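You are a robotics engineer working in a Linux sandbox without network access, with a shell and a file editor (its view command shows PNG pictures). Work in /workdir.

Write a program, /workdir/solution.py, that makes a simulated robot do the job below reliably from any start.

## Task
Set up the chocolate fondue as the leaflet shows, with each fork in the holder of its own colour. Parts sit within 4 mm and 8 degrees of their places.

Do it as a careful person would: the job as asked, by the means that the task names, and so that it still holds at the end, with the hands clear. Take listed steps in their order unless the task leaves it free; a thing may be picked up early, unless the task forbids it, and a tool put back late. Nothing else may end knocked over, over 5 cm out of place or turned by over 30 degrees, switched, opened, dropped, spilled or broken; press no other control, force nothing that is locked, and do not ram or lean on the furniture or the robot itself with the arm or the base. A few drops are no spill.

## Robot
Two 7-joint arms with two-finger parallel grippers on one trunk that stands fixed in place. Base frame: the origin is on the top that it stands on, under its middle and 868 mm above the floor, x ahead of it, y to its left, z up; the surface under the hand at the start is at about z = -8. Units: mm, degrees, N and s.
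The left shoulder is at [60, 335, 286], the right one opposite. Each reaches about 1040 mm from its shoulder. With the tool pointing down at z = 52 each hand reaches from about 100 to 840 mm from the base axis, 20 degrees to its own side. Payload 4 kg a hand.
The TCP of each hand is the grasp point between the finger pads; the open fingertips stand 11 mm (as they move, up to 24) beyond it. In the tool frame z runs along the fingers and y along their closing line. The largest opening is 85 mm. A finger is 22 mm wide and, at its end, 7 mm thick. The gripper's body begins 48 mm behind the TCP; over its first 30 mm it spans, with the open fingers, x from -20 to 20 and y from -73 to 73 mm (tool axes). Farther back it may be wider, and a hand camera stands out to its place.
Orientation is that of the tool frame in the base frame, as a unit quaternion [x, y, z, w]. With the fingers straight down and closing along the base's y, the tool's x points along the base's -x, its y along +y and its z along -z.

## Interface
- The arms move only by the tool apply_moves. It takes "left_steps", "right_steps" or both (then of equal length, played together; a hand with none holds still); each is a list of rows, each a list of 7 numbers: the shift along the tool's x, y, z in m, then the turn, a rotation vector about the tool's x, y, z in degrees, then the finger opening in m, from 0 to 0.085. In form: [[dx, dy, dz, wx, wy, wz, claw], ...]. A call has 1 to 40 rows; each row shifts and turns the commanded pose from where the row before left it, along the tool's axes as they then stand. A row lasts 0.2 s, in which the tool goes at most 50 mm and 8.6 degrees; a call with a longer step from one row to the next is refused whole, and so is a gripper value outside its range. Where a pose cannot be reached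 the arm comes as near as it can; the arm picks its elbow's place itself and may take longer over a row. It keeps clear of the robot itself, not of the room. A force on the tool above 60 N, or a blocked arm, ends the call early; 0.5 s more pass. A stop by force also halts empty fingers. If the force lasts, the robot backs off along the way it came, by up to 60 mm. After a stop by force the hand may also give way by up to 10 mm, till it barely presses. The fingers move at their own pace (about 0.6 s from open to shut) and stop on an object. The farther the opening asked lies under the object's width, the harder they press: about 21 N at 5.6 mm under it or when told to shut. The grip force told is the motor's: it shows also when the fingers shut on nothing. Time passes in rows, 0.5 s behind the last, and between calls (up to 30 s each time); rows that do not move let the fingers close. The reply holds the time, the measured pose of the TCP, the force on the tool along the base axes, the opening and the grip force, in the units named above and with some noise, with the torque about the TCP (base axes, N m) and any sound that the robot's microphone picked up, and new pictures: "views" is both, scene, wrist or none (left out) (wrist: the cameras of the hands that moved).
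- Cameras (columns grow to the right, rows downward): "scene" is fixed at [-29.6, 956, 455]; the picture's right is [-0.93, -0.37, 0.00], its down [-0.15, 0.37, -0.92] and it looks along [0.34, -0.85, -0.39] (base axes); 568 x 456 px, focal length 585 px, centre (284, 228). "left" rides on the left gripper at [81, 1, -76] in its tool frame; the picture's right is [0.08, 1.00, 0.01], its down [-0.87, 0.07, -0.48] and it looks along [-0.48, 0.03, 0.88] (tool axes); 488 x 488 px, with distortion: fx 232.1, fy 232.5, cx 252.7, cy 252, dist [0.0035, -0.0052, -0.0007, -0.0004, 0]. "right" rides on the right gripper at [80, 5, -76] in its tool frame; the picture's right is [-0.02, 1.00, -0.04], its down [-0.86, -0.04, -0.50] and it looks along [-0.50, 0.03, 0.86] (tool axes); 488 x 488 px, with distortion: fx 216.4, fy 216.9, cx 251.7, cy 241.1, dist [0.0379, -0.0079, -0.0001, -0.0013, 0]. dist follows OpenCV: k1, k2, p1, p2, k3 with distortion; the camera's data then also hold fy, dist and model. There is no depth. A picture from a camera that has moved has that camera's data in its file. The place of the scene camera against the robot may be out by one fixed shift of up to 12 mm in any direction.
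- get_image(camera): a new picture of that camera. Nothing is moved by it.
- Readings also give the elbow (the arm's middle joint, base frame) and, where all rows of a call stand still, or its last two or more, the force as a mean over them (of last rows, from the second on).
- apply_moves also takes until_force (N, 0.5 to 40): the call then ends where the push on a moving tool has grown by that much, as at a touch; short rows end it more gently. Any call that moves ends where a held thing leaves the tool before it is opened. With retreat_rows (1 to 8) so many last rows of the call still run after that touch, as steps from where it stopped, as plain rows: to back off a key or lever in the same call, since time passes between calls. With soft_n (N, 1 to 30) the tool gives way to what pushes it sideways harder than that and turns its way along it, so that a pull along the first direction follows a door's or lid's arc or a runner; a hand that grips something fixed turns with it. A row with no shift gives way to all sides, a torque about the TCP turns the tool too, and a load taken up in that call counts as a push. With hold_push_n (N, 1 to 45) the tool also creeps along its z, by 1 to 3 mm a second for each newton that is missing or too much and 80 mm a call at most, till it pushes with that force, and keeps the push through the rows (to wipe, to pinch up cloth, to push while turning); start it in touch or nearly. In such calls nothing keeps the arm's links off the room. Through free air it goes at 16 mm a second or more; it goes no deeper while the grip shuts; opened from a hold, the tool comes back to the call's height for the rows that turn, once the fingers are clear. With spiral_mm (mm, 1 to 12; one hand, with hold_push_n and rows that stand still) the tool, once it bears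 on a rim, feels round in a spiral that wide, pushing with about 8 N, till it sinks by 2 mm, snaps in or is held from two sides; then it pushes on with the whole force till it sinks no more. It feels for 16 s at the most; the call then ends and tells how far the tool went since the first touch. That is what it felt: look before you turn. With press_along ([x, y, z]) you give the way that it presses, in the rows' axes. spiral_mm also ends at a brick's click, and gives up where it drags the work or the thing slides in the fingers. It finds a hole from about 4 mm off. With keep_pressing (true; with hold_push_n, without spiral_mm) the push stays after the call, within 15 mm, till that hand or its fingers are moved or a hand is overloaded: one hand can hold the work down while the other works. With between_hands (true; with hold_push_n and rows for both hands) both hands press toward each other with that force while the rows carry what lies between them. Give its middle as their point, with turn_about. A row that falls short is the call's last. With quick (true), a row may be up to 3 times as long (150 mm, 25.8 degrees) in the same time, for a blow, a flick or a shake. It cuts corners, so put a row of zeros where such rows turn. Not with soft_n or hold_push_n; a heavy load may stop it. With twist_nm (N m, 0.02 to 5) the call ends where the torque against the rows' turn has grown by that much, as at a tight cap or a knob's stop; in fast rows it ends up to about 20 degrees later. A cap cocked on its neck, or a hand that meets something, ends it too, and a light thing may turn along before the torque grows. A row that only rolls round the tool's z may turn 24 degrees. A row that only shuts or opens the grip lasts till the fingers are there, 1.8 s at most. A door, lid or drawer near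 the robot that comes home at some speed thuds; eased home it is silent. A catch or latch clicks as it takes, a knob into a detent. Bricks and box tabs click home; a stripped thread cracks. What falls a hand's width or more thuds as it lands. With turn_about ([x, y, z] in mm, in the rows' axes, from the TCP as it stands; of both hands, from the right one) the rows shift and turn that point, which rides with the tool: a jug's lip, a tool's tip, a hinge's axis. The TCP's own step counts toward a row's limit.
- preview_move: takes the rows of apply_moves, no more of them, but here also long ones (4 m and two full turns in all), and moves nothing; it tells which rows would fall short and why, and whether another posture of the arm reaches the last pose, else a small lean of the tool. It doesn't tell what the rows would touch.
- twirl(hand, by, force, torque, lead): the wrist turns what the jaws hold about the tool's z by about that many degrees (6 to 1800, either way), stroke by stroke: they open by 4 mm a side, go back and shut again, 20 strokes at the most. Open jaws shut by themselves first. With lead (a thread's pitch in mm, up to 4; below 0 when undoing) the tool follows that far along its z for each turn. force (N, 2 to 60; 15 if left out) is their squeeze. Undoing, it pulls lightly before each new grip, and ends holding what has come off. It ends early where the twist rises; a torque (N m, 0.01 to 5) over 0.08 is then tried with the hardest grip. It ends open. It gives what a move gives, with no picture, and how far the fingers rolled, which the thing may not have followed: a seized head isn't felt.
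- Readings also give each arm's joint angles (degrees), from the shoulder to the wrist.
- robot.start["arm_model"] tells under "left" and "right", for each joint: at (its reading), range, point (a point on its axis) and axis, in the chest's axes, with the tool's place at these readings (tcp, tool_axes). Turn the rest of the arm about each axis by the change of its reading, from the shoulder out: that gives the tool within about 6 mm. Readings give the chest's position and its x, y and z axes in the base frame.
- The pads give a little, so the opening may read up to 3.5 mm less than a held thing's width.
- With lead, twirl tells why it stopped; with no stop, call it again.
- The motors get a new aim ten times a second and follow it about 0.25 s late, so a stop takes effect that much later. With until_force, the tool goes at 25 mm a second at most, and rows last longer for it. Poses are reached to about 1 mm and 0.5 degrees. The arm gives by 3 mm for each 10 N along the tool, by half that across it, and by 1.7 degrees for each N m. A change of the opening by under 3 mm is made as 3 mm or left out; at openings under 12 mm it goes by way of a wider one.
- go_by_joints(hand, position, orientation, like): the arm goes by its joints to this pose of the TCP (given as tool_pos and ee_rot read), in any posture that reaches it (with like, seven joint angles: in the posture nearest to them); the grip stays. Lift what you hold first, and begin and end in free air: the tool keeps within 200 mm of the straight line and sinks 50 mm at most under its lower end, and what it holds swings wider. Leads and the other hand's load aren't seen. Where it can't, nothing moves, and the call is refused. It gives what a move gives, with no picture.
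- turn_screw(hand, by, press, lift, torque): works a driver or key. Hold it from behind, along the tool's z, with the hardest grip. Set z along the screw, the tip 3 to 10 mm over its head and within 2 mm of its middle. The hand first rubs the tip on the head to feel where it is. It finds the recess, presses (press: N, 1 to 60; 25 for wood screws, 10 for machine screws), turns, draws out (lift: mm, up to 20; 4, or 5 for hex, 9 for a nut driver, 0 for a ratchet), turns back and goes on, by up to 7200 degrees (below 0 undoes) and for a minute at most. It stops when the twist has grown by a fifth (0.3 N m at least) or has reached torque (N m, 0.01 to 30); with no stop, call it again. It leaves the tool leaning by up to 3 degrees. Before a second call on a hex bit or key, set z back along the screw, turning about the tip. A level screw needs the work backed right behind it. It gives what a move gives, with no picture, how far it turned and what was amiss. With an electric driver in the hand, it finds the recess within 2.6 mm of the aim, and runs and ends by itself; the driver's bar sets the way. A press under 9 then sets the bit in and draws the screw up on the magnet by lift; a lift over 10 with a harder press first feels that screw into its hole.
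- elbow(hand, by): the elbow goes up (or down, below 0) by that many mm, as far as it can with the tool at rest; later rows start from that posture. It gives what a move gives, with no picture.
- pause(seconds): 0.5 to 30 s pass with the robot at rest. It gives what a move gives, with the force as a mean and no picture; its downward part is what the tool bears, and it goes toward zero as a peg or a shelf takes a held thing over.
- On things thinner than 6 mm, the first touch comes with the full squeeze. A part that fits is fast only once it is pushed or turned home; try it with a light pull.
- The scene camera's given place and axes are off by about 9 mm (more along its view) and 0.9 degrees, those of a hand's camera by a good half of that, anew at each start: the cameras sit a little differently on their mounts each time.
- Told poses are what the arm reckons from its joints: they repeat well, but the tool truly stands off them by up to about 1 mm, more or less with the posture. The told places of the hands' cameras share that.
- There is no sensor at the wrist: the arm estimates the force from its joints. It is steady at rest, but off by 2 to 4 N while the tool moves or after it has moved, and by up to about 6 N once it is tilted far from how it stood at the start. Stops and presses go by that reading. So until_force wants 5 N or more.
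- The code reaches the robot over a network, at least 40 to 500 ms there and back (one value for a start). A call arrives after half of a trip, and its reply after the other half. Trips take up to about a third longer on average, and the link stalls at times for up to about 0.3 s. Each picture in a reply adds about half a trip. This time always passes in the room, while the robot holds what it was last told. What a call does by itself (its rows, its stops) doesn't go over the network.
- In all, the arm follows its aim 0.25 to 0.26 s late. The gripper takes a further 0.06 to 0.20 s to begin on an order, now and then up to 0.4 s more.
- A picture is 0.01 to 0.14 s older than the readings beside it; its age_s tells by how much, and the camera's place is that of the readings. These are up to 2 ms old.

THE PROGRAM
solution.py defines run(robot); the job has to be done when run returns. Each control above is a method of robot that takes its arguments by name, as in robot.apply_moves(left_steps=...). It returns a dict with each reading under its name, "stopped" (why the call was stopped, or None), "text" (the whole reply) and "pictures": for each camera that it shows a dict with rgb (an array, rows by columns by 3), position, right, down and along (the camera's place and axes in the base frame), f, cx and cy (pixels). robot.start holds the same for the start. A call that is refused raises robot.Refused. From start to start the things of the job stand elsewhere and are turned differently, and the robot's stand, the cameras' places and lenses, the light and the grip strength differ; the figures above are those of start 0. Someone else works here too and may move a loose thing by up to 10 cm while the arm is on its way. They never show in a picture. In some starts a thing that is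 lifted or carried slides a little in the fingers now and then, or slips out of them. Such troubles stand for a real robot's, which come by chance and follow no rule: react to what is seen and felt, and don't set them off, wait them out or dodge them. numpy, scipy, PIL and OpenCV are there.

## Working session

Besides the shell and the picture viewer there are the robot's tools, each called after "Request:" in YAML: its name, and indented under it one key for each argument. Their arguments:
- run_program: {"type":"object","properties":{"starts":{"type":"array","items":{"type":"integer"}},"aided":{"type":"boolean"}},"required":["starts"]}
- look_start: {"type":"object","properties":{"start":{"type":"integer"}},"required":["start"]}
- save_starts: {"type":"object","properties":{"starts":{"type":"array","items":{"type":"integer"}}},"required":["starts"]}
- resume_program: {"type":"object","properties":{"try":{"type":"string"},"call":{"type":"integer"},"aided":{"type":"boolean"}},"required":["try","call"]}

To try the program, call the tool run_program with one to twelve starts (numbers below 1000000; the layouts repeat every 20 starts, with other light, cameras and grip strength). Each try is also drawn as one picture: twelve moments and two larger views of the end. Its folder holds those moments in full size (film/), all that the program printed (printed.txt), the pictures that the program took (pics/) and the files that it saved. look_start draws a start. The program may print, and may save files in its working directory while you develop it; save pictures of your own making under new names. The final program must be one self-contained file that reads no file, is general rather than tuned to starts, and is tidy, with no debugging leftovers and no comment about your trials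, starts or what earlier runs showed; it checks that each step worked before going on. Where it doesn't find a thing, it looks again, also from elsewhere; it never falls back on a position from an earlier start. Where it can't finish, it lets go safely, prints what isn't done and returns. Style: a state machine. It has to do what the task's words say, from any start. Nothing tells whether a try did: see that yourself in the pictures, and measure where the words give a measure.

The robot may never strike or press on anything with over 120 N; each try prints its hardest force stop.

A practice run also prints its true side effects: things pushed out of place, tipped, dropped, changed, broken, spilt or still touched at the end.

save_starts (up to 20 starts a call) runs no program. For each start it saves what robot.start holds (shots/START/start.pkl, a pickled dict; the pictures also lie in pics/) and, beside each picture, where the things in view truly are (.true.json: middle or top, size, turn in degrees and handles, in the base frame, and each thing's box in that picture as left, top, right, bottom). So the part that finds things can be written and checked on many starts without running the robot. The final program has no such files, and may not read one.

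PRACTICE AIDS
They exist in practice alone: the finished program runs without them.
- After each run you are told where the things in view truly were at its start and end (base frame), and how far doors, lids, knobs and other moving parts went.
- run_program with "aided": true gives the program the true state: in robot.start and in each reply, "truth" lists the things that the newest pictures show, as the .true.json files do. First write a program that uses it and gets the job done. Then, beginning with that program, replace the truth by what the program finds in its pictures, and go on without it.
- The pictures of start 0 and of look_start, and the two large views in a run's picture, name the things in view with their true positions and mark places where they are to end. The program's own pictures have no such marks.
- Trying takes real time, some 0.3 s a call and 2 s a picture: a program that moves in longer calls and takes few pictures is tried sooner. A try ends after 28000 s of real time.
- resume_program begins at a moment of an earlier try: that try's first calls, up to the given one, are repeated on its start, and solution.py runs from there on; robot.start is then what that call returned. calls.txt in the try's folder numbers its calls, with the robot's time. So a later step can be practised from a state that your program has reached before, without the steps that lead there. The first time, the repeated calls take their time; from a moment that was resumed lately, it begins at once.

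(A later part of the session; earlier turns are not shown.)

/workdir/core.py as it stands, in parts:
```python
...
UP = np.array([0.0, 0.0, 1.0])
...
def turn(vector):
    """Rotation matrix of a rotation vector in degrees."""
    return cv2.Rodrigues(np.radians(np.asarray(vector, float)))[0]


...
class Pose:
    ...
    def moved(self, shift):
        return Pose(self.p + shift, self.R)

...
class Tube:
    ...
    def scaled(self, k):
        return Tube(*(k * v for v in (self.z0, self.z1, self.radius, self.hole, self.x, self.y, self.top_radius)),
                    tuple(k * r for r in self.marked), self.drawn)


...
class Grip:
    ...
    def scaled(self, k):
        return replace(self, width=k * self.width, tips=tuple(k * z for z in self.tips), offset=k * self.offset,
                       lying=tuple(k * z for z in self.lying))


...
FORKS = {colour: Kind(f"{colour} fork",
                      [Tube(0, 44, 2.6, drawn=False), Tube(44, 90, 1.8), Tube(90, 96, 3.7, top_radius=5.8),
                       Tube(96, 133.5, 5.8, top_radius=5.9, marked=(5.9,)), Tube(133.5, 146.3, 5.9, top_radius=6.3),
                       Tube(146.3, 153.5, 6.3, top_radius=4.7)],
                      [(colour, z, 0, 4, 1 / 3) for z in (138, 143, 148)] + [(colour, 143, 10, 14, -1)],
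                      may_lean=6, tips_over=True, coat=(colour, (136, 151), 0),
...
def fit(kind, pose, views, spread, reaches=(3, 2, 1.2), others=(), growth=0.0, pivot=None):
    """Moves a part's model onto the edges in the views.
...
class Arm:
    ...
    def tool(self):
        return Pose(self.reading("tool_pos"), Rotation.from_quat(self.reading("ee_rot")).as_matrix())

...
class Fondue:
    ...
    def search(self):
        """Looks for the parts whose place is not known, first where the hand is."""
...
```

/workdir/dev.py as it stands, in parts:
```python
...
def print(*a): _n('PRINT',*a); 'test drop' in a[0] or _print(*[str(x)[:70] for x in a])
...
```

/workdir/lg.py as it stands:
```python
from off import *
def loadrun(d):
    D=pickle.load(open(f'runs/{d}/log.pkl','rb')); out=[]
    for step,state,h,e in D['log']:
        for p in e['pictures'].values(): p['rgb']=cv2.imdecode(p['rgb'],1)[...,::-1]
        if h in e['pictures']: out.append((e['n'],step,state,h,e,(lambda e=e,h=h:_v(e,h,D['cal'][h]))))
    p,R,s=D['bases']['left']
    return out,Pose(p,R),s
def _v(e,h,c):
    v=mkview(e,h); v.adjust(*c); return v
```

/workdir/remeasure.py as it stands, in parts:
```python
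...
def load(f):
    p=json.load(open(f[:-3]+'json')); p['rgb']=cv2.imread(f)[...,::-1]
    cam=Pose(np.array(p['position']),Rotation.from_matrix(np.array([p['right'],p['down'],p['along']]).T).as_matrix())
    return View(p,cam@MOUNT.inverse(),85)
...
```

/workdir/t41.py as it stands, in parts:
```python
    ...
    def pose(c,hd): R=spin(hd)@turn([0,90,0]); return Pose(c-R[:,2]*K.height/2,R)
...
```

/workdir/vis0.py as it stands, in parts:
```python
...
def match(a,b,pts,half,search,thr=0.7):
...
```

```bash
cd /workdir && cat > potchk.py <<'P'
import glob,re,sys,pickle,numpy as np
B=pickle.load(open('bases_mean.pkl','rb'))
w=lambda a:(a+180)%360-180
for f in sorted(g for r in sys.argv[1:] for g in glob.glob(f'runs/{r}_start*/log.txt')):
    n=int(f.split('start')[1].split('/')[0]); x,y,z,yaw,s=B[n%20]; st=None; T={}; est={}; held=''
    for l in open(f):
        if l.startswith('=='): m=re.match(r'== pot (\w+) t',l); st=m and m[1]
        m=re.match(r'  plan pot (left|right) (.*) open',l)
        if m: held=m[1][0]+m[2]
        if st and 'TRUE choc' in l:
            m=re.search(r'\[(.*?)\].*tilt (\d+) yaw (\S+)',l); T[st]=(eval(m[1]),int(m[2]),float(m[3]))
        if st and ('confirm pot v' in l or 'hold' in l):
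            m=re.search(r'yaw (\S+)',l)
            if m: est[st]=float(m[1])
    if 'verify' in T:
        c=np.array(T['verify'][0][:2])-(x,y); a=np.radians(yaw); d=np.array([c@[np.cos(a),np.sin(a)]-26.7*s,c@[-np.sin(a),np.cos(a)]])
        print(f.split('/')[1],held,'| est err',*[f"{k[:2]} {w(T[k][2]-est[k]):.1f}" for k in T if k in est],'| end yaw %.1f tilt %d mid'%(w(T['verify'][2]-yaw),T['verify'][1]),d.round(1))
P
python3 potchk.py 019 020 022 023 024 026 030
```

```text
019_start61 r[-35 -10 0] held [-15 -10 0] | est err ap -0.5 gr -0.4 li -0.4 ca -0.4 se -0.1 ve -0.3 | end yaw -0.3 tilt 0 mid [-1.   0.6]
019_start62 l[-93 5 -0] held [-158 5 0] | est err ap -0.5 gr 0.3 li 0.1 ca -0.2 se -0.3 ve -0.2 | end yaw -0.1 tilt 0 mid [0.1 1.3]
019_start63 r[-39 -5 -0] held [82 -5 0] | est err ap 0.2 gr -0.9 li -1.0 ca -0.8 se -1.3 ve -1.2 | end yaw -1.2 tilt 0 mid [ 0.8 -1.1]
019_start64 r[-195 1 -0] held [52 0 0] | est err ap -1.2 gr -0.2 li -0.2 ca 0.6 se 0.6 ve 0.4 | end yaw 0.4 tilt 0 mid [-0.2  0.9]
019_start65 r[-76 -10 1] held [-30 -10 0] | est err ap -0.6 gr -1.0 li -0.9 ca -0.6 se -1.6 ve -0.3 | end yaw -0.3 tilt 0 mid [ 0.4 -0.7]
019_start66 r[-74 -10 0] held [-38 -10 0] | est err ap -0.6 gr -0.7 li -0.8 ca -1.9 se -2.0 ve -1.0 | end yaw -1.0 tilt 0 mid [-0.7 -0.7]
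019_start67 r[-44 -0 -0] held [-150 0 0] | est err ap -0.4 gr 1.0 li 0.5 ca 3.5 se 3.9 ve 4.3 | end yaw 4.3 tilt 0 mid [-0.2  2.9]
019_start69 r[-194 0 -1] held [52 0 0] | est err ap -0.1 gr 0.2 li 0.1 ca -0.5 se -0.6 ve 0.3 | end yaw 0.4 tilt 0 mid [1.3 1.6]
019_start73 r[-45 -0 -0] held [-158 0 0] | est err ap 0.0 gr -0.8 li -0.5 ca -3.8 se -3.7 ve -3.0 | end yaw -3.1 tilt 0 mid [-0.7 -0.4]
020_start70 r[-59 -5 -0] held [75 -5 0] | est err ap -0.2 gr -0.3 li -0.2 ca -1.0 se -0.1 ve -1.2 | end yaw -1.1 tilt 0 mid [-1.  -1.1]
020_start71 r[-51 -5 0] held [75 -5 0] | est err ap -0.3 gr -0.9 li -0.9 ca -1.2 se -1.2 ve -1.2 | end yaw -0.9 tilt 0 mid [ 2.2 -1. ]
020_start72 r[-73 0 -0] held [22 0 0] | est err ap 0.6 gr 0.6 li 1.8 ca 1.2 se 0.9 ve 1.3 | end yaw 1.3 tilt 0 mid [1.1 0.7]
020_start74 r[-187 5 0] held [-45 5 0] | est err ap -0.2 gr -0.3 li -0.6 ca -0.2 se 0.1 ve 0.3 | end yaw 0.5 tilt 0 mid [-0.2 -0.4]
020_start76 r[-137 0 -1] held [-150 0 0] | est err ap -1.4 gr -0.6 li -0.5 ca -0.8 se -0.7 ve -0.8 | end yaw -0.8 tilt 0 mid [-1.2 -0. ]
020_start77 l[-209 0 0] held [-150 0 0] | est err ap 0.5 gr 0.4 li 0.3 ca 0.1 se -0.1 ve 0.2 | end yaw 0.2 tilt 0 mid [-0.2  0.4]
020_start78 r[-99 -10 -2] held [75 0 0] | est err ap 1.2 gr 0.9 li 0.7 ca 1.1 se 0.9 ve 1.6 | end yaw 1.5 tilt 0 mid [-0.4  0.9]
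020_start79 r[-36 -0 -0] held [-165 0 0] | est err ap -0.1 gr 0.4 li 0.6 ca 0.9 se 0.1 ve 0.3 | end yaw 0.4 tilt 0 mid [-1.4  0.4]
020_start80 r[-176 1 -0] held [98 0 0] | est err ap -1.0 gr -0.8 li -1.2 ca -0.6 se -1.8 ve -1.3 | end yaw -1.4 tilt 0 mid [1.  0.2]
020_start81 r[-35 -5 -0] held [-15 -5 0] | est err ap -0.5 gr -0.4 li -0.3 ca -0.2 se -0.6 ve -0.3 | end yaw -0.3 tilt 0 mid [-1.1 -0.4]
022_start64 r[-187 1 -0] held [60 0 0] | est err ap -1.5 gr -0.6 li -0.5 ca -0.6 se -0.5 ve -0.7 | end yaw -0.6 tilt 0 mid [ 0.7 -0.2]
022_start66 r[-74 -10 0] held [-38 -10 0] | est err ap -0.8 gr -1.6 li -1.7 ca -1.8 se -1.4 ve -2.0 | end yaw -2.0 tilt 0 mid [ 0.3 -0.7]
022_start69 r[-61 -2 1] held [-173 0 0] | est err ap 1.4 gr 2.5 li 4.0 ca 3.6 se 3.6 ve 4.4 | end yaw 4.4 tilt 0 mid [-2.6  3. ]
022_start70 r[-59 -5 -0] held [75 -5 0] | est err ap -0.2 gr -0.4 li 0.0 ca 0.2 se -0.3 ve -0.1 | end yaw -0.1 tilt 0 mid [0.3 1.8]
022_start72 r[-136 -2 -0] held [-52 -5 0] | est err ap 0.2 gr -2.2 li -1.9 ca -1.1 se -2.0 ve -1.7 | end yaw -1.7 tilt 0 mid [-0.1 -1.2]
022_start76 l[-249 -14 1] held [98 -15 0] | est err ap -1.3 gr -2.0 li -2.3 ca -1.8 se -1.3 ve -1.8 | end yaw -1.8 tilt 0 mid [ 0.8 -1. ]
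022_start77 r[-21 -0 0] held [38 0 0] | est err ap 0.5 gr 0.2 li 0.3 ca 0.8 se 1.4 ve 1.1 | end yaw 1.2 tilt 0 mid [0.8 0.4]
022_start80 r[-175 1 -0] held [98 0 0] | est err ap -1.1 gr -1.1 li -0.5 ca -0.5 se -0.4 ve 0.6 | end yaw 0.6 tilt 0 mid [-0.8  2.3]
023_start100 r[-175 1 -0] held [98 0 0] | est err ap -2.0 gr -3.0 li -2.4 ca -2.6 se -3.1 ve -3.3 | end yaw -3.4 tilt 0 mid [-0.  -0.8]
023_start101 r[-36 -10 0] held [-15 -10 0] | est err ap -0.5 gr -0.5 li -0.6 ca -0.1 se -1.6 ve -0.4 | end yaw -0.3 tilt 0 mid [-1.   0.6]
023_start102 r[-78 -0 -0] held [-142 0 0] | est err ap -0.4 gr -0.2 li 0.6 ca 1.1 se 0.6 ve 1.0 | end yaw 0.9 tilt 0 mid [0.1 1.3]
023_start103 r[-32 -5 0] held [90 -5 0] | est err ap 0.6 gr -0.4 li -0.2 ca -0.3 se -0.6 ve -0.1 | end yaw -0.2 tilt 0 mid [-0.2 -1.1]
023_start104 r[-188 1 -0] held [60 0 0] | est err ap -1.4 gr -0.4 li -0.7 ca 0.3 se -0.5 ve 0.2 | end yaw 0.4 tilt 0 mid [-0.2  0.9]
023_start105 r[-76 -10 1] held [-30 -10 0] | est err ap -0.9 gr -1.4 li -1.4 ca -1.0 se -1.5 ve -1.3 | end yaw -1.3 tilt 0 mid [-1.6 -0.9]
023_start106 r[-73 -10 1] held [-38 -10 0] | est err ap -1.0 gr -0.8 li -0.9 ca -1.0 se -0.8 ve -1.1 | end yaw -1.0 tilt 0 mid [-0.7 -1.7]
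023_start107 r[-44 -0 -0] held [-150 0 0] | est err ap -0.3 gr -0.4 li 0.4 ca 0.0 se -0.7 ve -0.6 | end yaw -0.7 tilt 0 mid [-2.2 -1.1]
023_start109 r[-59 -0 -0] held [-173 0 0] | est err ap -0.5 gr -0.2 li -0.4 ca 0.3 se 0.2 ve 0.4 | end yaw 0.4 tilt 0 mid [1.3 1.6]
023_start110 r[-59 -5 -0] held [75 -5 0] | est err ap -0.4 gr -0.5 li -0.2 ca -0.7 se -1.1 ve -1.3 | end yaw -1.1 tilt 0 mid [-1.  -1.1]
023_start111 r[-58 -6 0] held [68 -5 0] | est err ap -0.1 gr -0.5 li -0.3 ca -0.7 se -0.1 ve 0.0 | end yaw 0.1 tilt 0 mid [ 0.1 -0.2]
024_start112 r[-45 -1 0] held [30 0 0] | est err ap 0.7 gr 0.7 li 0.7 ca 1.2 se 1.3 ve 1.3 | end yaw 1.3 tilt 0 mid [0.1 0.8]
024_start115 r[-47 -1 0] held [-128 0 0] | est err ap -1.3 gr -1.4 li -1.5 ca -1.7 se -1.1 ve -1.3 | end yaw -1.3 tilt 0 mid [ 0.2 -0.4]
026_start121 r[-36 -5 -0] held [-15 -5 0] | est err ap -0.5 gr -0.6 li -1.4 ca -1.1 se -0.4 ve -0.2 | end yaw -0.3 tilt 0 mid [1.  0.4]
026_start122 l[19 -15 1] held [-45 -15 0] | est err ap -0.3 gr -0.5 li -1.2 ca -1.3 se -1.0 ve -1.1 | end yaw -1.1 tilt 0 mid [-1.  -0.6]
026_start123 r[-39 -5 -0] held [82 -5 0] | est err ap 0.7 gr -0.7 li -0.6 ca -0.2 se -0.1 ve -0.2 | end yaw -0.2 tilt 0 mid [-0.2 -1.1]
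026_start124 r[-60 -1 -1] held [-173 0 0] | est err ap -1.5 gr -1.4 li -1.6 ca -1.6 se -1.4 ve -1.6 | end yaw -1.6 tilt 0 mid [ 1.7 -1.3]
026_start125 r[-76 -10 1] held [-30 -10 0] | est err ap -0.8 gr -0.8 li -1.1 ca -0.9 se -1.1 ve -1.1 | end yaw -1.3 tilt 0 mid [-0.8  1.2]
026_start126 r[-74 -10 0] held [-38 -10 0] | est err ap -0.8 gr -1.8 li -1.9 ca -1.0 se -1.2 ve -1.2 | end yaw -1.0 tilt 0 mid [-1.7 -0.8]
026_start127 r[-44 -1 -0] held [-150 0 0] | est err ap -0.2 gr 0.3 li 0.3 ca 0.4 se 0.6 ve 0.3 | end yaw 0.3 tilt 0 mid [-0.2 -0.1]
026_start128 r[-37 -0 -0] held [-165 0 0] | est err ap 0.1 gr 0.0 li -0.1 ca -0.2 se 0.1 ve 0.2 | end yaw 0.1 tilt 0 mid [0.3 0.7]
026_start129 r[-59 -1 -0] held [-173 0 0] | est err ap -0.2 gr -0.6 li 0.1 ca -0.4 se 0.4 ve 0.3 | end yaw 0.4 tilt 0 mid [0.2 0.7]
026_start130 r[-59 -5 -0] held [75 -5 0] | est err ap -0.3 gr -0.5 li 0.3 ca -0.1 se 0.4 ve -0.1 | end yaw -0.1 tilt 0 mid [-0.9 -0.2]
026_start131 r[-58 -5 0] held [68 -5 0] | est err ap -0.6 gr -0.6 li -0.2 ca 0.0 se -0.3 ve 0.0 | end yaw 0.1 tilt 0 mid [-1.1  1.7]
026_start132 r[-73 -0 -0] held [22 0 0] | est err ap 0.5 gr -0.3 li -1.2 ca -0.5 se -1.2 ve -0.9 | end yaw -0.7 tilt 0 mid [-0.  -0.2]
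030_start149 r[-59 -1 -0] held [-173 0 0] | est err ap -0.7 gr -0.2 li -0.1 ca 0.2 se 0.8 ve 0.3 | end yaw 0.4 tilt 0 mid [-0.9 -0.2]
030_start153 l[-284 -5 0] held [-38 -5 0] | est err ap -0.1 gr -0.8 li -0.7 ca 0.2 se 0.0 ve -0.1 | end yaw -0.1 tilt 0 mid [-0.7 -1.4]
030_start154 r[-187 5 -0] held [-45 5 0] | est err ap 0.2 gr 0.0 li -0.1 ca 0.6 se 0.6 ve 0.4 | end yaw 0.5 tilt 0 mid [0.7 0.6]
030_start157 r[-29 -1 -0] held [30 0 0] | est err ap 0.4 gr 0.3 li 0.3 ca 0.3 se 0.7 ve 1.1 | end yaw 1.2 tilt 0 mid [1.8 0.5]
```

```bash
cd /workdir && sed -n 618,790p runs/030_start153/log.txt | cut -c1-190 | sed -e 's/ j \[[^]]*\]//' | grep -v "base seen"
```

```text
     TRUE yellow dipping fork [263.0, -291.0, 82.0] z [8.0, 157.0] tilt 2 yaw 41.0
   confirm green fork v1 sup 0.92 n 52 d [-0.2 -0.5 -0.0] -> [255.0 -117.0 8.0] lean 0.6 yaw -0.0 mid [255.6 -117.5 82.6]
   confirm blue fork v1 sup 0.97 n 99 d [-0.3 0.5 0.0] -> [259.4 -231.0 7.7] lean 0.4 yaw -0.1 mid [259.6 -231.5 82.4]
  #352 l ap 8 until p [264.3 -289.2 140.9] a [-261.9 -8.6 1.0] F [-3.9 -0.6 -1.4] gap 70.0  
  #353 l ap 1 p [264.3 -289.2 141.2] a [-261.9 -8.6 1.0] F [-3.9 -0.4 -1.4] gap 70.0  PIC
     TRUE yellow dipping fork [263.0, -291.0, 82.0] z [8.0, 157.0] tilt 2 yaw 41.0
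   confirm yellow fork v1 sup 0.93 n 96 d [-0.3 0.4 0.0] -> [261.3 -288.5 7.9] lean 1.9 yaw 0.2 mid [263.0 -290.3 82.5]
   confirm yellow fork v2 sup 0.90 n 184 d [-0.7 0.8 0.1] -> [260.9 -288.1 7.9] lean 2.1 yaw 0.2 mid [262.8 -290.1 82.5]
== yellow fork grasp t=896.6
  #354 l ap 2 p [264.3 -289.2 141.1] a [-262.4 -8.6 1.0] F [-3.6 -0.7 -0.3] gap 36.0  
  #355 l ap 3 until p [263.7 -288.7 131.4] a [-261.8 -8.3 1.5] F [-0.7 -1.1 0.3] gap 36.0  
  #356 l ap 2 p [263.7 -288.7 131.6] a [-261.8 -8.4 1.4] F [-0.4 -0.3 0.7] gap 11.6  
  #357 l ap 1 p [263.7 -288.7 131.6] a [-261.8 -8.4 1.4] F [-0.5 -0.6 0.8] gap 11.6  PIC
     TRUE yellow dipping fork [263.0, -290.0, 82.0] z [8.0, 157.0] tilt 2 yaw 42.0
   hold sup 1.00 n 29  d [-0.0 -0.0 0.0] rot [0.0 -0.0 0.0] -> [260.6 -288.2 7.9] lean 2.2 yaw 0.4
== yellow fork lift t=902.8
  #358 l ap 8 p [263.1 -289.4 182.3] a [-261.8 -8.3 1.5] F [-2.5 -3.0 -1.6] gap 11.6  
  #359 l ap 1 p [263.3 -289.3 182.1] a [-261.8 -8.3 1.5] F [-2.5 -3.0 -1.5] gap 11.6  PIC
     TRUE yellow dipping fork [263.0, -291.0, 132.0] z [58.0, 207.0] tilt 2 yaw 42.0
   hold sup 1.00 n 28  d [0.0 -0.2 0.2] rot [0.1 0.0 0.0] -> [260.2 -288.6 58.2] lean 2.3 yaw 0.4
== yellow fork carry t=906.3
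  #360 l ap 38 p [259.3 180.2 248.4] a [-95.4 -10.0 0.3] F [-0.2 -2.3 -0.2] gap 12.4  
  #361 l ap 1 p [259.4 180.2 248.4] a [-95.4 -10.0 0.3] F [-0.2 -2.2 -0.3] gap 12.4  PIC
     TRUE yellow dipping fork [261.0, 187.0, 167.0] z [92.0, 241.0] tilt 3 yaw -152.0
   hold sup 0.23 n 31  d [0.0 -0.2 0.2] rot [0.1 0.0 0.0] -> [260.0 182.8 124.5] lean 0.2 yaw 167.0
== yellow fork seat t=915.9
  #362 l ap 2 until p [259.8 178.7 248.4] a [-95.6 -10.2 -0.2] F [-1.2 -0.5 -1.1] gap 12.4  
  #363 l ap 40 until p [259.8 180.1 219.5] a [-95.6 -10.2 -0.2] F [-1.1 -1.2 0.0] gap 12.4 STOP stopped in row 18 (left hand): the force on the tool changed by as
  #364 l ap 40 until p [260.3 179.7 219.5] a [-95.6 -10.1 -0.2] F [-0.6 -1.1 -1.4] gap 12.4 STOP stopped in row 3 (left hand): the force on the tool changed by as
  #365 l ap 1 p [260.3 179.7 219.5] a [-95.6 -10.2 -0.2] F [-0.7 -1.0 -1.4] gap 12.4  PIC
     TRUE yellow dipping fork [260.0, 187.0, 138.0] z [63.0, 212.0] tilt 3 yaw -152.0
   hold sup 0.22 n 32  d [0.0 -0.2 0.2] rot [0.1 0.0 0.0] -> [260.0 182.9 95.6] lean 0.3 yaw 166.9
  #366 l ap 10 until p [260.0 179.2 262.4] a [-95.6 -10.1 -0.1] F [-2.1 -1.0 0.2] gap 12.4  
  #367 l ap 2 until p [259.9 179.3 262.1] a [-95.6 -10.2 -0.2] F [-2.1 -0.8 0.1] gap 12.4  
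  #368 l ap 40 until p [259.5 179.4 219.3] a [-95.5 -10.0 0.3] F [-0.5 -1.5 0.5] gap 12.4 STOP stopped in row 24 (left hand): the force on the tool changed by as 
  #369 l ap 40 until p [259.5 179.6 219.3] a [-95.5 -10.0 0.3] F [-0.5 -2.4 1.4] gap 12.4 STOP stopped in row 3 (left hand): the force on the tool changed by as m
  #370 l ap 1 p [259.5 179.7 219.3] a [-95.5 -10.0 0.3] F [-0.5 -2.4 0.9] gap 12.4  PIC
     TRUE yellow dipping fork [260.0, 187.0, 138.0] z [63.0, 212.0] tilt 3 yaw -152.0
   hold sup 0.26 n 31  d [0.0 -0.2 0.2] rot [0.1 0.0 0.0] -> [260.1 182.3 95.4] lean 0.2 yaw 167.0
  #371 l ap 10 until p [259.2 179.6 262.3] a [-95.5 -10.0 0.3] F [-0.3 -1.1 -2.6] gap 12.4  
  #372 l ap 2 until p [259.5 178.5 262.3] a [-95.6 -10.2 -0.2] F [0.0 -2.9 -2.1] gap 12.4  
  #373 l ap 40 until p [259.8 176.5 219.2] a [-95.6 -10.2 -0.2] F [-0.5 -1.9 -0.6] gap 12.4 STOP stopped in row 25 (left hand): the force on the tool changed by a
  #374 l ap 40 until p [259.7 176.3 219.2] a [-95.6 -10.2 -0.2] F [-1.0 -2.0 -1.0] gap 12.4 STOP stopped in row 3 (left hand): the force on the tool changed by as
  #375 l ap 1 p [259.7 176.3 219.2] a [-95.6 -10.2 -0.2] F [-1.2 -2.2 -0.8] gap 12.4  PIC
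     TRUE yellow dipping fork [260.0, 184.0, 138.0] z [63.0, 212.0] tilt 3 yaw -152.0
   hold sup 0.32 n 31  d [0.0 -0.2 0.2] rot [0.1 0.0 0.0] -> [259.4 179.5 95.3] lean 0.3 yaw 166.9
  #376 l ap 10 until p [259.4 175.8 262.2] a [-95.6 -10.2 -0.2] F [0.4 -1.3 -0.5] gap 12.4  
  #377 l ap 2 until p [259.2 181.9 261.9] a [-95.6 -10.0 0.2] F [0.5 -1.4 -2.0] gap 12.4  
  #378 l ap 40 until p [259.0 180.8 219.1] a [-95.6 -10.0 0.2] F [-1.5 -1.7 1.5] gap 12.4 STOP stopped in row 23 (left hand): the force on the tool changed by as 
  #379 l ap 40 until p [259.3 180.5 219.0] a [-95.6 -10.0 0.2] F [0.1 -2.3 0.6] gap 12.4 STOP stopped in row 3 (left hand): the force on the tool changed by as mu
  #380 l ap 1 p [259.3 180.4 219.0] a [-95.6 -10.0 0.2] F [0.1 -2.2 0.5] gap 12.4  PIC
     TRUE yellow dipping fork [260.0, 188.0, 138.0] z [63.0, 212.0] tilt 3 yaw -152.0
   hold sup 0.23 n 31  d [0.0 -0.2 0.2] rot [0.1 0.0 0.0] -> [259.9 183.0 95.1] lean 0.2 yaw 166.9
  #381 l ap 10 until p [259.2 180.9 262.2] a [-95.6 -10.0 0.2] F [-2.7 -3.2 -0.7] gap 12.4  
  #382 l ap 2 until p [258.9 175.5 262.1] a [-95.6 -10.0 0.2] F [-1.6 -2.1 1.8] gap 12.4  
  #383 l ap 40 until p [260.1 175.7 219.0] a [-95.6 -10.0 0.2] F [-0.8 -2.3 -0.1] gap 12.4 STOP stopped in row 25 (left hand): the force on the tool changed by as
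  #384 l ap 40 until p [259.2 176.0 218.9] a [-95.6 -10.1 0.3] F [-1.9 -2.4 -1.9] gap 12.4 STOP stopped in row 3 (left hand): the force on the tool changed by as 
  #385 l ap 1 p [259.6 176.6 219.2] a [-95.6 -10.0 0.2] F [-2.6 -3.2 -1.1] gap 12.4  PIC
     TRUE yellow dipping fork [260.0, 185.0, 138.0] z [63.0, 212.0] tilt 4 yaw -152.0
   hold sup 0.31 n 32  d [0.0 -0.2 0.2] rot [0.1 0.0 0.0] -> [260.2 179.2 95.3] lean 0.2 yaw 166.9
  #386 l ap 10 until p [259.4 176.1 262.2] a [-95.6 -10.1 -0.1] F [-1.2 -2.2 -1.9] gap 12.4  
  #387 l ap 2 until p [258.9 179.8 261.2] a [-95.5 -9.9 0.3] F [-0.2 -2.3 0.1] gap 12.4  
  #388 l ap 40 until p [259.0 180.2 218.9] a [-95.4 -10.0 0.3] F [-1.4 -3.8 -1.2] gap 12.4 STOP stopped in row 24 (left hand): the force on the tool changed by as
  #389 l ap 40 until p [259.5 180.3 218.9] a [-95.5 -9.9 0.3] F [-0.6 -3.1 0.2] gap 12.4 STOP stopped in row 3 (left hand): the force on the tool changed by as mu
  #390 l ap 1 p [259.5 180.2 218.9] a [-95.4 -9.9 0.2] F [-0.9 -3.1 -0.2] gap 12.4  PIC
     TRUE yellow dipping fork [260.0, 189.0, 138.0] z [63.0, 212.0] tilt 4 yaw -152.0
   hold sup 0.26 n 31  d [0.0 -0.2 0.2] rot [0.1 0.0 0.0] -> [259.9 182.7 95.0] lean 0.2 yaw 167.0
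  #391 l ap 10 until p [259.9 180.4 261.6] a [-95.5 -9.9 0.3] F [-1.2 -1.6 -0.5] gap 12.4  
  #392 l ap 2 until p [259.5 183.7 261.7] a [-95.6 -10.1 -0.2] F [0.0 -2.7 -1.6] gap 12.4  
  #393 l ap 40 until p [259.6 185.7 180.6] a [-95.6 -10.1 -0.2] F [-1.5 -1.3 -1.0] gap 12.4  
  #394 l ap 22 until p [259.7 184.1 178.5] a [-95.6 -10.2 -0.2] F [-0.6 -2.2 -1.1] gap 12.4 STOP stopped in row 5 (left hand): the force on the tool changed by as
  #395 l ap 21 until p [259.8 184.1 178.4] a [-95.6 -10.1 -0.2] F [-1.1 -2.1 -1.4] gap 12.4 STOP stopped in row 3 (left hand): the force on the tool changed by as
  #396 l ap 1 p [259.8 184.0 178.4] a [-95.6 -10.2 -0.2] F [-1.0 -2.1 -1.4] gap 12.4  PIC
     TRUE yellow dipping fork [260.0, 193.0, 99.0] z [25.0, 174.0] tilt 5 yaw -152.0
   hold sup 0.19 n 31  d [0.0 -0.2 0.2] rot [0.1 0.0 0.0] -> [259.5 187.2 54.5] lean 0.3 yaw 166.9
  part rel target [1.2 -4.6 29.2] lean 0.3 yaw -0.0
== yellow fork centre t=1002.0
  #397 l ap 4 until p [258.9 175.4 179.4] a [-95.5 -10.9 0.1] F [-1.3 -1.3 -1.6] gap 12.4  
  #398 l ap 2 until p [258.9 175.6 177.3] a [-95.5 -10.9 0.1] F [-0.4 -2.2 -2.7] gap 12.4  
== yellow fork release t=1004.9
  #399 l ap 2 p [258.9 175.5 177.3] a [-95.5 -11.3 0.4] F [-0.7 -1.8 -2.4] gap 24.0  
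  #400 l ap 10 until p [258.9 175.3 264.8] a [-95.4 -11.3 0.4] F [-1.3 -1.3 -0.1] gap 24.0  
== yellow fork verify t=1011.1
  #401 l ap 2 p [258.9 175.3 264.6] a [-95.5 -11.3 0.4] F [-1.4 -1.0 -0.2] gap 70.4  
  #402 l ap 1 p [258.9 175.3 264.6] a [-95.5 -11.3 0.4] F [-1.4 -1.1 -0.1] gap 70.4  PIC
     TRUE yellow dipping fork [269.0, 188.0, 66.0] z [4.0, 128.0] tilt 41 yaw -168.0
   confirm yellow fork v1 sup 0.56 n 71 False
   INSPECT yellow fork mid [259.4 182.1 99.9] lean 0
  #404 l ap 36 p [268.3 196.5 211.9] a [-301.5 11.9 0.3] F [-1.8 -1.8 -0.8] gap 85.2  
  #405 l ap 1 p [268.4 196.5 211.9] a [-301.5 11.9 0.3] F [-2.1 -1.8 -0.9] gap 85.2  PIC
     TRUE yellow dipping fork [269.0, 188.0, 66.0] z [4.0, 128.0] tilt 41 yaw -168.0
  #407 l ap 11 p [253.6 198.0 207.5] a [-250.2 11.8 -0.1] F [-1.6 -2.5 -1.9] gap 85.2  
  #408 l ap 1 p [253.7 198.0 207.6] a [-250.2 11.8 -0.1] F [-1.5 -2.6 -1.9] gap 85.2  PIC
     TRUE yellow dipping fork [269.0, 188.0, 66.0] z [4.0, 128.0] tilt 41 yaw -168.0
  #410 l ap 10 p [243.9 187.1 207.9] a [-198.7 12.2 -0.1] F [-1.2 -3.1 -3.5] gap 85.2  
  #411 l ap 1 p [243.9 187.0 207.8] a [-198.7 12.2 -0.1] F [-1.2 -3.1 -3.6] gap 85.2  PIC
     TRUE yellow dipping fork [269.0, 188.0, 66.0] z [4.0, 128.0] tilt 41 yaw -168.0
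  #413 l ap 10 p [244.5 173.2 209.3] a [-147.1 12.0 0.0] F [-0.5 -2.4 -1.3] gap 85.2  
  #414 l ap 1 p [244.5 173.2 209.2] a [-147.2 12.0 0.1] F [-0.6 -2.3 -1.2] gap 85.2  PIC
     TRUE yellow dipping fork [269.0, 188.0, 66.0] z [4.0, 128.0] tilt 41 yaw -168.0
   fallen yellow fork 0.80 lead 0.538 @[269.3 188.4 66.1] lean 40.8 [-0.06 -0.65 0.76]
   INSPECTED ('[269.3 188.4 66.1]', 40.8, '', '[-0.06 -0.65 0.76]')
== yellow fork choose t=1036.8
  plan yellow fork left [-275 1 -0] held [-180 -40 0] open 36 cost 26.0 place [259.4 182.1 25.3] lean 0.0 yaw -103.0
== yellow fork approach t=1036.8
  #416 l ap 22 p [267.9 164.0 209.1] a [-274.9 0.7 -0.2] F [-0.4 -2.6 -1.7] gap 70.4  
  #417 l ap 1 p [267.9 164.0 209.1] a [-274.9 0.7 -0.2] F [-0.4 -2.5 -1.8] gap 70.4  PIC
     TRUE yellow dipping fork [269.0, 188.0, 66.0] z [4.0, 128.0] tilt 41 yaw -168.0
  #418 l ap 1 p [267.9 164.0 209.1] a [-274.9 0.7 -0.2] F [-0.5 -2.5 -1.9] gap 70.4  PIC
     TRUE yellow dipping fork [269.0, 188.0, 66.0] z [4.0, 128.0] tilt 41 yaw -168.0
   confirm yellow fork v1 sup 0.70 n 90 d [0.8 -0.2 -0.0] -> [274.2 236.8 9.5] lean 40.7 yaw -94.8 mid [269.6 188.3 66.1]
   confirm yellow fork v2 sup 0.74 n 180 d [0.8 -0.5 -0.1] -> [274.2 236.5 9.4] lean 40.6 yaw -94.9 mid [269.6 188.2 66.1]
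== yellow fork grasp t=1051.1
  #419 l ap 2 p [267.9 164.0 209.1] a [-274.9 0.7 -0.2] F [-0.5 -2.4 -1.8] gap 36.4  
  #420 l ap 21 until p [266.6 163.8 111.2] a [-274.9 0.7 -0.3] F [-2.7 -1.6 -0.4] gap 36.4  
  #421 l ap 2 p [266.2 163.9 111.0] a [-274.9 0.6 -0.5] F [-2.6 -2.5 -1.9] gap 12.0  
  #422 l ap 1 p [266.2 163.9 111.0] a [-274.9 0.6 -0.5] F [-2.7 -2.7 -1.7] gap 12.0  PIC
     TRUE yellow dipping fork [269.0, 188.0, 66.0] z [4.0, 127.0] tilt 41 yaw -169.0
   hold sup 0.50 n 10  d [0.0 -0.0 0.1] rot [0.0 0.0 0.0] -> [273.5 236.6 9.3] lean 40.6 yaw -94.7
== yellow fork lift t=1060.6
  #423 l ap 8 p [266.3 163.9 160.6] a [-274.9 0.6 -0.5] F [-0.3 -2.1 -2.4] gap 12.0  
  #424 l ap 1 p [266.3 163.9 160.6] a [-274.9 0.6 -0.5] F [-0.2 -2.3 -2.4] gap 12.0  PIC
     TRUE yellow dipping fork [269.0, 188.0, 115.0] z [54.0, 177.0] tilt 41 yaw -169.0
   hold sup 1.00 n 10  d [-0.0 -0.0 -0.0] rot [0.0 -0.0 0.0] -> [273.6 236.6 59.1] lean 40.6 yaw -94.7
== yellow fork carry t=1064.2
  #425 l ap 17 p [261.5 193.7 248.6] a [-283.0 -40.1 -0.1] F [-2.3 -4.3 -1.6] gap 12.0  
  #426 l ap 1 p [261.5 193.6 248.7] a [-283.0 -40.1 -0.1] F [-2.3 -4.6 -1.7] gap 12.0  PIC
     TRUE yellow dipping fork [259.0, 183.0, 198.0] z [124.0, 273.0] tilt 0 yaw -173.0
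   hold sup 0.60 n 10  d [0.0 -0.0 0.0] rot [0.0 -0.0 0.0] -> [259.2 183.0 124.0] lean 0.2 yaw -102.9
== yellow fork seat t=1069.6
  #427 l ap 2 until p [262.1 192.2 248.7] a [-283.0 -40.1 -0.1] F [-1.2 -3.8 -1.1] gap 12.0  
  #428 l ap 40 until p [261.6 194.0 169.1] a [-282.9 -40.2 -0.2] F [-3.4 -3.2 -2.2] gap 12.0  
  #429 l ap 15 until p [262.3 192.9 149.8] a [-282.8 -39.5 0.4] F [-3.0 -2.5 -3.0] gap 12.0 STOP stopped in row 13 (left hand): the force on the tool changed by a
  #430 l ap 6 until p [262.4 193.0 149.8] a [-282.8 -39.6 0.3] F [-2.7 -1.6 -2.7] gap 12.0 STOP stopped in row 3 (left hand): the force on the tool changed by as 
  #431 l ap 1 p [262.4 193.1 149.8] a [-282.8 -39.7 0.3] F [-2.5 -2.1 -3.1] gap 12.0  PIC
     TRUE yellow dipping fork [260.0, 183.0, 99.0] z [25.0, 174.0] tilt 1 yaw -173.0
   hold sup 0.70 n 10  d [0.0 0.0 0.0] rot [-0.0 -0.0 -0.0] -> [259.7 183.5 25.1] lean 0.3 yaw -103.0
  part rel target [-0.9 0.2 -0.4] lean 0.3 yaw 0.1
== yellow fork centre t=1085.6
  #432 l ap 3 until p [260.7 189.3 150.6] a [-283.3 -39.0 -0.5] F [-2.1 -1.3 -2.8] gap 12.0  
  #433 l ap 2 until p [260.6 189.1 150.0] a [-283.4 -39.0 0.2] F [-0.6 -0.5 0.6] gap 12.0  
== yellow fork release t=1088.3
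  #434 l ap 2 p [260.5 188.4 149.1] a [-283.4 -39.0 0.2] F [-2.1 -2.6 -1.2] gap 24.4  
  #435 l ap 13 until p [261.0 187.7 264.9] a [-283.4 -39.0 0.2] F [-1.4 -4.2 -3.3] gap 24.4  
== yellow fork verify t=1095.4
  #436 l ap 2 p [261.1 187.8 264.9] a [-283.4 -39.0 0.2] F [-1.3 -4.0 -3.4] gap 70.8  
  #437 l ap 1 p [261.1 187.8 264.9] a [-283.4 -39.0 0.2] F [-1.3 -4.0 -3.2] gap 70.8  PIC
     TRUE yellow dipping fork [258.0, 180.0, 99.0] z [25.0, 174.0] tilt 2 yaw -174.0
   confirm yellow fork v1 sup 0.76 n 37 d [-0.1 1.2 0.1] -> [259.3 183.3 25.3] lean 2.7 yaw -103.0 mid [258.5 180.0 99.9]
== yellow fork choose t=1098.0
  plan green fork left [-15 -0 0] held [-15 0 0] open 36 cost 10.9 place [266.8 -32.2 25.3] lean 0.0 yaw 32.0
== green fork approach t=1098.0
  #439 l ap 22 p [256.5 -117.1 207.1] a [-14.8 -0.5 -0.1] F [-1.4 -2.6 -2.4] gap 70.8  
  #440 l ap 1 p [256.5 -116.9 207.1] a [-14.8 -0.5 -0.1] F [-1.3 -2.8 -2.5] gap 70.8  PIC
     TRUE green dipping fork [256.0, -117.0, 82.0] z [8.0, 156.0] tilt 0 yaw -88.0
   confirm green fork v1 sup 0.99 n 90 d [0.0 -0.0 0.0] -> [255.2 -116.5 8.0] lean 0.1 yaw -0.0 mid [255.3 -116.6 82.7]
   confirm blue fork v1 sup 0.97 n 100 d [-0.2 0.1 0.0] -> [259.5 -231.5 7.7] lean 0.2 yaw -0.1 mid [259.4 -231.3 82.3]
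  #441 l ap 8 until p [256.2 -116.2 141.4] a [-14.8 -0.3 0.4] F [-0.2 -2.9 -0.7] gap 70.8  
  #442 l ap 1 p [256.3 -116.4 141.8] a [-14.8 -0.2 0.4] F [-0.3 -3.1 -0.7] gap 70.8  PIC
     TRUE green dipping fork [256.0, -117.0, 82.0] z [8.0, 156.0] tilt 0 yaw -88.0
   confirm green fork v1 sup 1.00 n 94 d [1.2 -0.7 0.0] -> [256.4 -117.2 8.0] lean 0.6 yaw -0.0 mid [255.7 -117.1 82.7]
   confirm green fork v2 sup 0.97 n 184 d [0.9 -0.5 0.0] -> [256.2 -116.9 8.0] lean 0.4 yaw -0.0 mid [255.6 -116.9 82.7]
== green fork grasp t=1115.1
  #443 l ap 2 p [256.3 -116.3 141.7] a [-14.8 -0.2 0.4] F [-0.3 -3.1 -0.8] gap 35.6  
  #444 l ap 6 until p [255.6 -117.1 120.5] a [-15.3 0.3 0.3] F [-1.6 -4.0 -1.5] gap 35.6  
  #445 l ap 2 p [255.7 -117.1 120.8] a [-15.3 0.2 -0.3] F [-1.8 -3.5 -1.4] gap 11.6  
  #446 l ap 1 p [255.7 -117.1 120.8] a [-15.3 0.1 -0.2] F [-1.8 -3.6 -1.2] gap 11.6  PIC
     TRUE green dipping fork [256.0, -117.0, 82.0] z [8.0, 156.0] tilt 0 yaw -88.0
   hold sup 0.94 n 35  d [-0.0 0.1 0.3] rot [-0.0 -0.0 -0.0] -> [256.0 -117.5 7.7] lean 0.5 yaw -0.3
```

```bash
cd /workdir && cat > t60.py <<'P'
from lg import *
out,base,s=loadrun('030_start153')
K=FORKS['yellow'].scaled(s); T=[]
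for n,step,state,h,e,mk in out:
    if n in (359,361,365,396):
        v=mk(); ih=Pose(*e['in_hand']); im=np.ascontiguousarray(np.uint8(v.rgb)[...,::-1]); 
        T.append(cv2.resize(im[130:370,130:370],None,fx=2,fy=2,interpolation=cv2.INTER_CUBIC))
        for slide in (0,8,16,24,32,40):
            o=[]
            for a in (-4,0,4):
                st=(v.tool@Pose(np.zeros(3),turn([0,a,0]))@ih).moved(-slide*UP)
                f=fit(K,st,[v],(1.5,0.3,3,0.5,3,0.1),pivot=v.tool); o.append(f'{f.support:.2f}/{f.count} mid {f.pose(K.height/2*UP).round(1)} l{f.pose.lean:.1f}')
            print(n,slide,*o,sep=' | ')
cv2.imwrite('/tmp/a.png',np.vstack([np.hstack(T[:2]),np.hstack(T[2:])]))
P
python3 t60.py
```

```text
359 | 0 | 0.77/26 mid [ 262.  -286.8  134.3] l6.0 | 0.93/29 mid [ 262.4 -290.4  132.8] l2.5 | 0.78/32 mid [ 262.7 -292.5  131.9] l1.3
359 | 8 | 0.96/25 mid [ 262.  -289.6  123.7] l4.5 | 0.92/26 mid [ 262.3 -291.   124.7] l2.1 | 0.93/28 mid [ 262.3 -291.3  124.3] l1.5
359 | 16 | 0.77/26 mid [ 261.4 -286.5  117.3] l6.6 | 0.82/28 mid [ 262.4 -291.9  119.5] l1.5 | 0.81/32 mid [ 262.  -292.2  118.3] l2.1
359 | 24 | 0.83/23 mid [ 261.2 -285.9  109.7] l6.8 | 0.66/29 mid [ 262.5 -290.8  109.4] l2.0 | 0.62/32 mid [ 262.9 -293.8  108.7] l2.3
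359 | 32 | 0.59/29 mid [ 262.  -287.9  100.9] l5.6 | 0.54/35 mid [ 262.4 -290.9   99.9] l2.4 | 0.47/45 mid [ 263.2 -297.   100.7] l4.2
359 | 40 | 0.43/35 mid [ 261.9 -287.9   92.9] l5.6 | 0.47/40 mid [ 262.  -288.3   94.4] l3.2 | 0.33/48 mid [ 262.7 -294.8   94. ] l3.2
361 | 0 | 0.29/28 mid [259.7 181.5 197.8] l2.6 | 0.23/31 mid [259.8 183.2 199.2] l0.4 | 0.26/35 mid [259.9 184.4 200.3] l2.5
361 | 8 | 0.27/26 mid [259.2 178.3 191.3] l5.1 | 0.30/27 mid [259.3 178.3 190.4] l4.4 | 0.26/35 mid [260.5 185.6 192.5] l3.8
361 | 16 | 0.33/27 mid [259.  175.8 185.6] l6.2 | 0.10/29 mid [259.6 181.3 184.7] l0.6 | 0.29/35 mid [260.7 185.4 184.8] l3.7
361 | 24 | 0.04/27 mid [259.4 179.1 176. ] l4.0 | 0.13/30 mid [260.1 182.1 175.9] l0.6 | 0.73/45 mid [261.5 191.3 175.8] l7.5
361 | 32 | 0.95/41 mid [261.1 187.3 168.9] l1.8 | 0.95/42 mid [261.2 187.2 167. ] l2.8 | 0.79/43 mid [261.3 187.8 166.5] l4.5
361 | 40 | 0.80/41 mid [260.9 183.8 159.4] l1.7 | 0.95/42 mid [261.1 186.5 163.6] l3.3 | 0.89/45 mid [261.2 186.4 161.5] l4.4
365 | 0 | 0.38/29 mid [259.7 178.7 169.7] l4.8 | 0.31/35 mid [260.3 183.9 171.1] l1.9 | 0.31/35 mid [260.2 184.3 171.1] l2.8
365 | 8 | 0.40/25 mid [259.6 177.2 161. ] l6.4 | 0.34/29 mid [259.8 179.2 162.7] l2.8 | 0.17/35 mid [260.4 185.9 162.6] l4.0
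365 | 16 | 0.03/30 mid [260.4 182.3 156.7] l0.4 | 0.29/35 mid [260.  181.5 155.7] l0.3 | 0.31/35 mid [260.6 188.1 155.3] l6.1
365 | 24 | 0.03/29 mid [259.9 178.6 147.6] l3.8 | 0.36/33 mid [260.4 186.1 146.6] l2.7 | 0.80/45 mid [260.8 190.8 145.2] l6.8
365 | 32 | 0.74/39 mid [260.5 187.6 139.9] l2.0 | 0.86/43 mid [260.5 187.5 138. ] l3.0 | 0.81/47 mid [260.6 189.  139.4] l6.1
365 | 40 | 0.82/44 mid [260.2 184.2 130.6] l1.1 | 0.86/44 mid [260.4 186.8 134.8] l3.6 | 0.89/45 mid [260.4 186.8 132.6] l4.8
396 | 0 | 0.34/29 mid [259.6 185.5 129.4] l1.6 | 0.34/29 mid [259.5 185.9 129.3] l0.9 | 0.27/37 mid [260.4 192.2 131.5] l6.7
396 | 8 | 0.44/27 mid [259.1 181.1 121.7] l5.9 | 0.11/28 mid [259.3 186.8 120.3] l0.6 | 0.61/33 mid [260.5 195.1 121.6] l8.0
396 | 16 | 0.00/26 mid [259.4 183.5 113.1] l3.8 | 0.07/28 mid [259.8 187.3 113.1] l0.5 | 0.29/35 mid [260.  188.5 116. ] l3.7
396 | 24 | 0.53/30 mid [260.  188.6 103.4] l1.0 | 0.20/30 mid [259.9 187.5 105.1] l0.6 | 0.51/37 mid [260.1 190.7 107.3] l5.0
396 | 32 | 0.21/28 mid [259.1 183.   99.3] l3.6 | 0.93/42 mid [260.1 193.   99.3] l4.5 | 1.00/45 mid [260.1 192.8  97.3] l5.4
396 | 40 | 0.55/42 mid [259.8 187.7  87.8] l2.0 | 0.73/44 mid [259.9 190.   91. ] l2.2 | 0.68/44 mid [259.9 189.8  88.8] l3.5
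```

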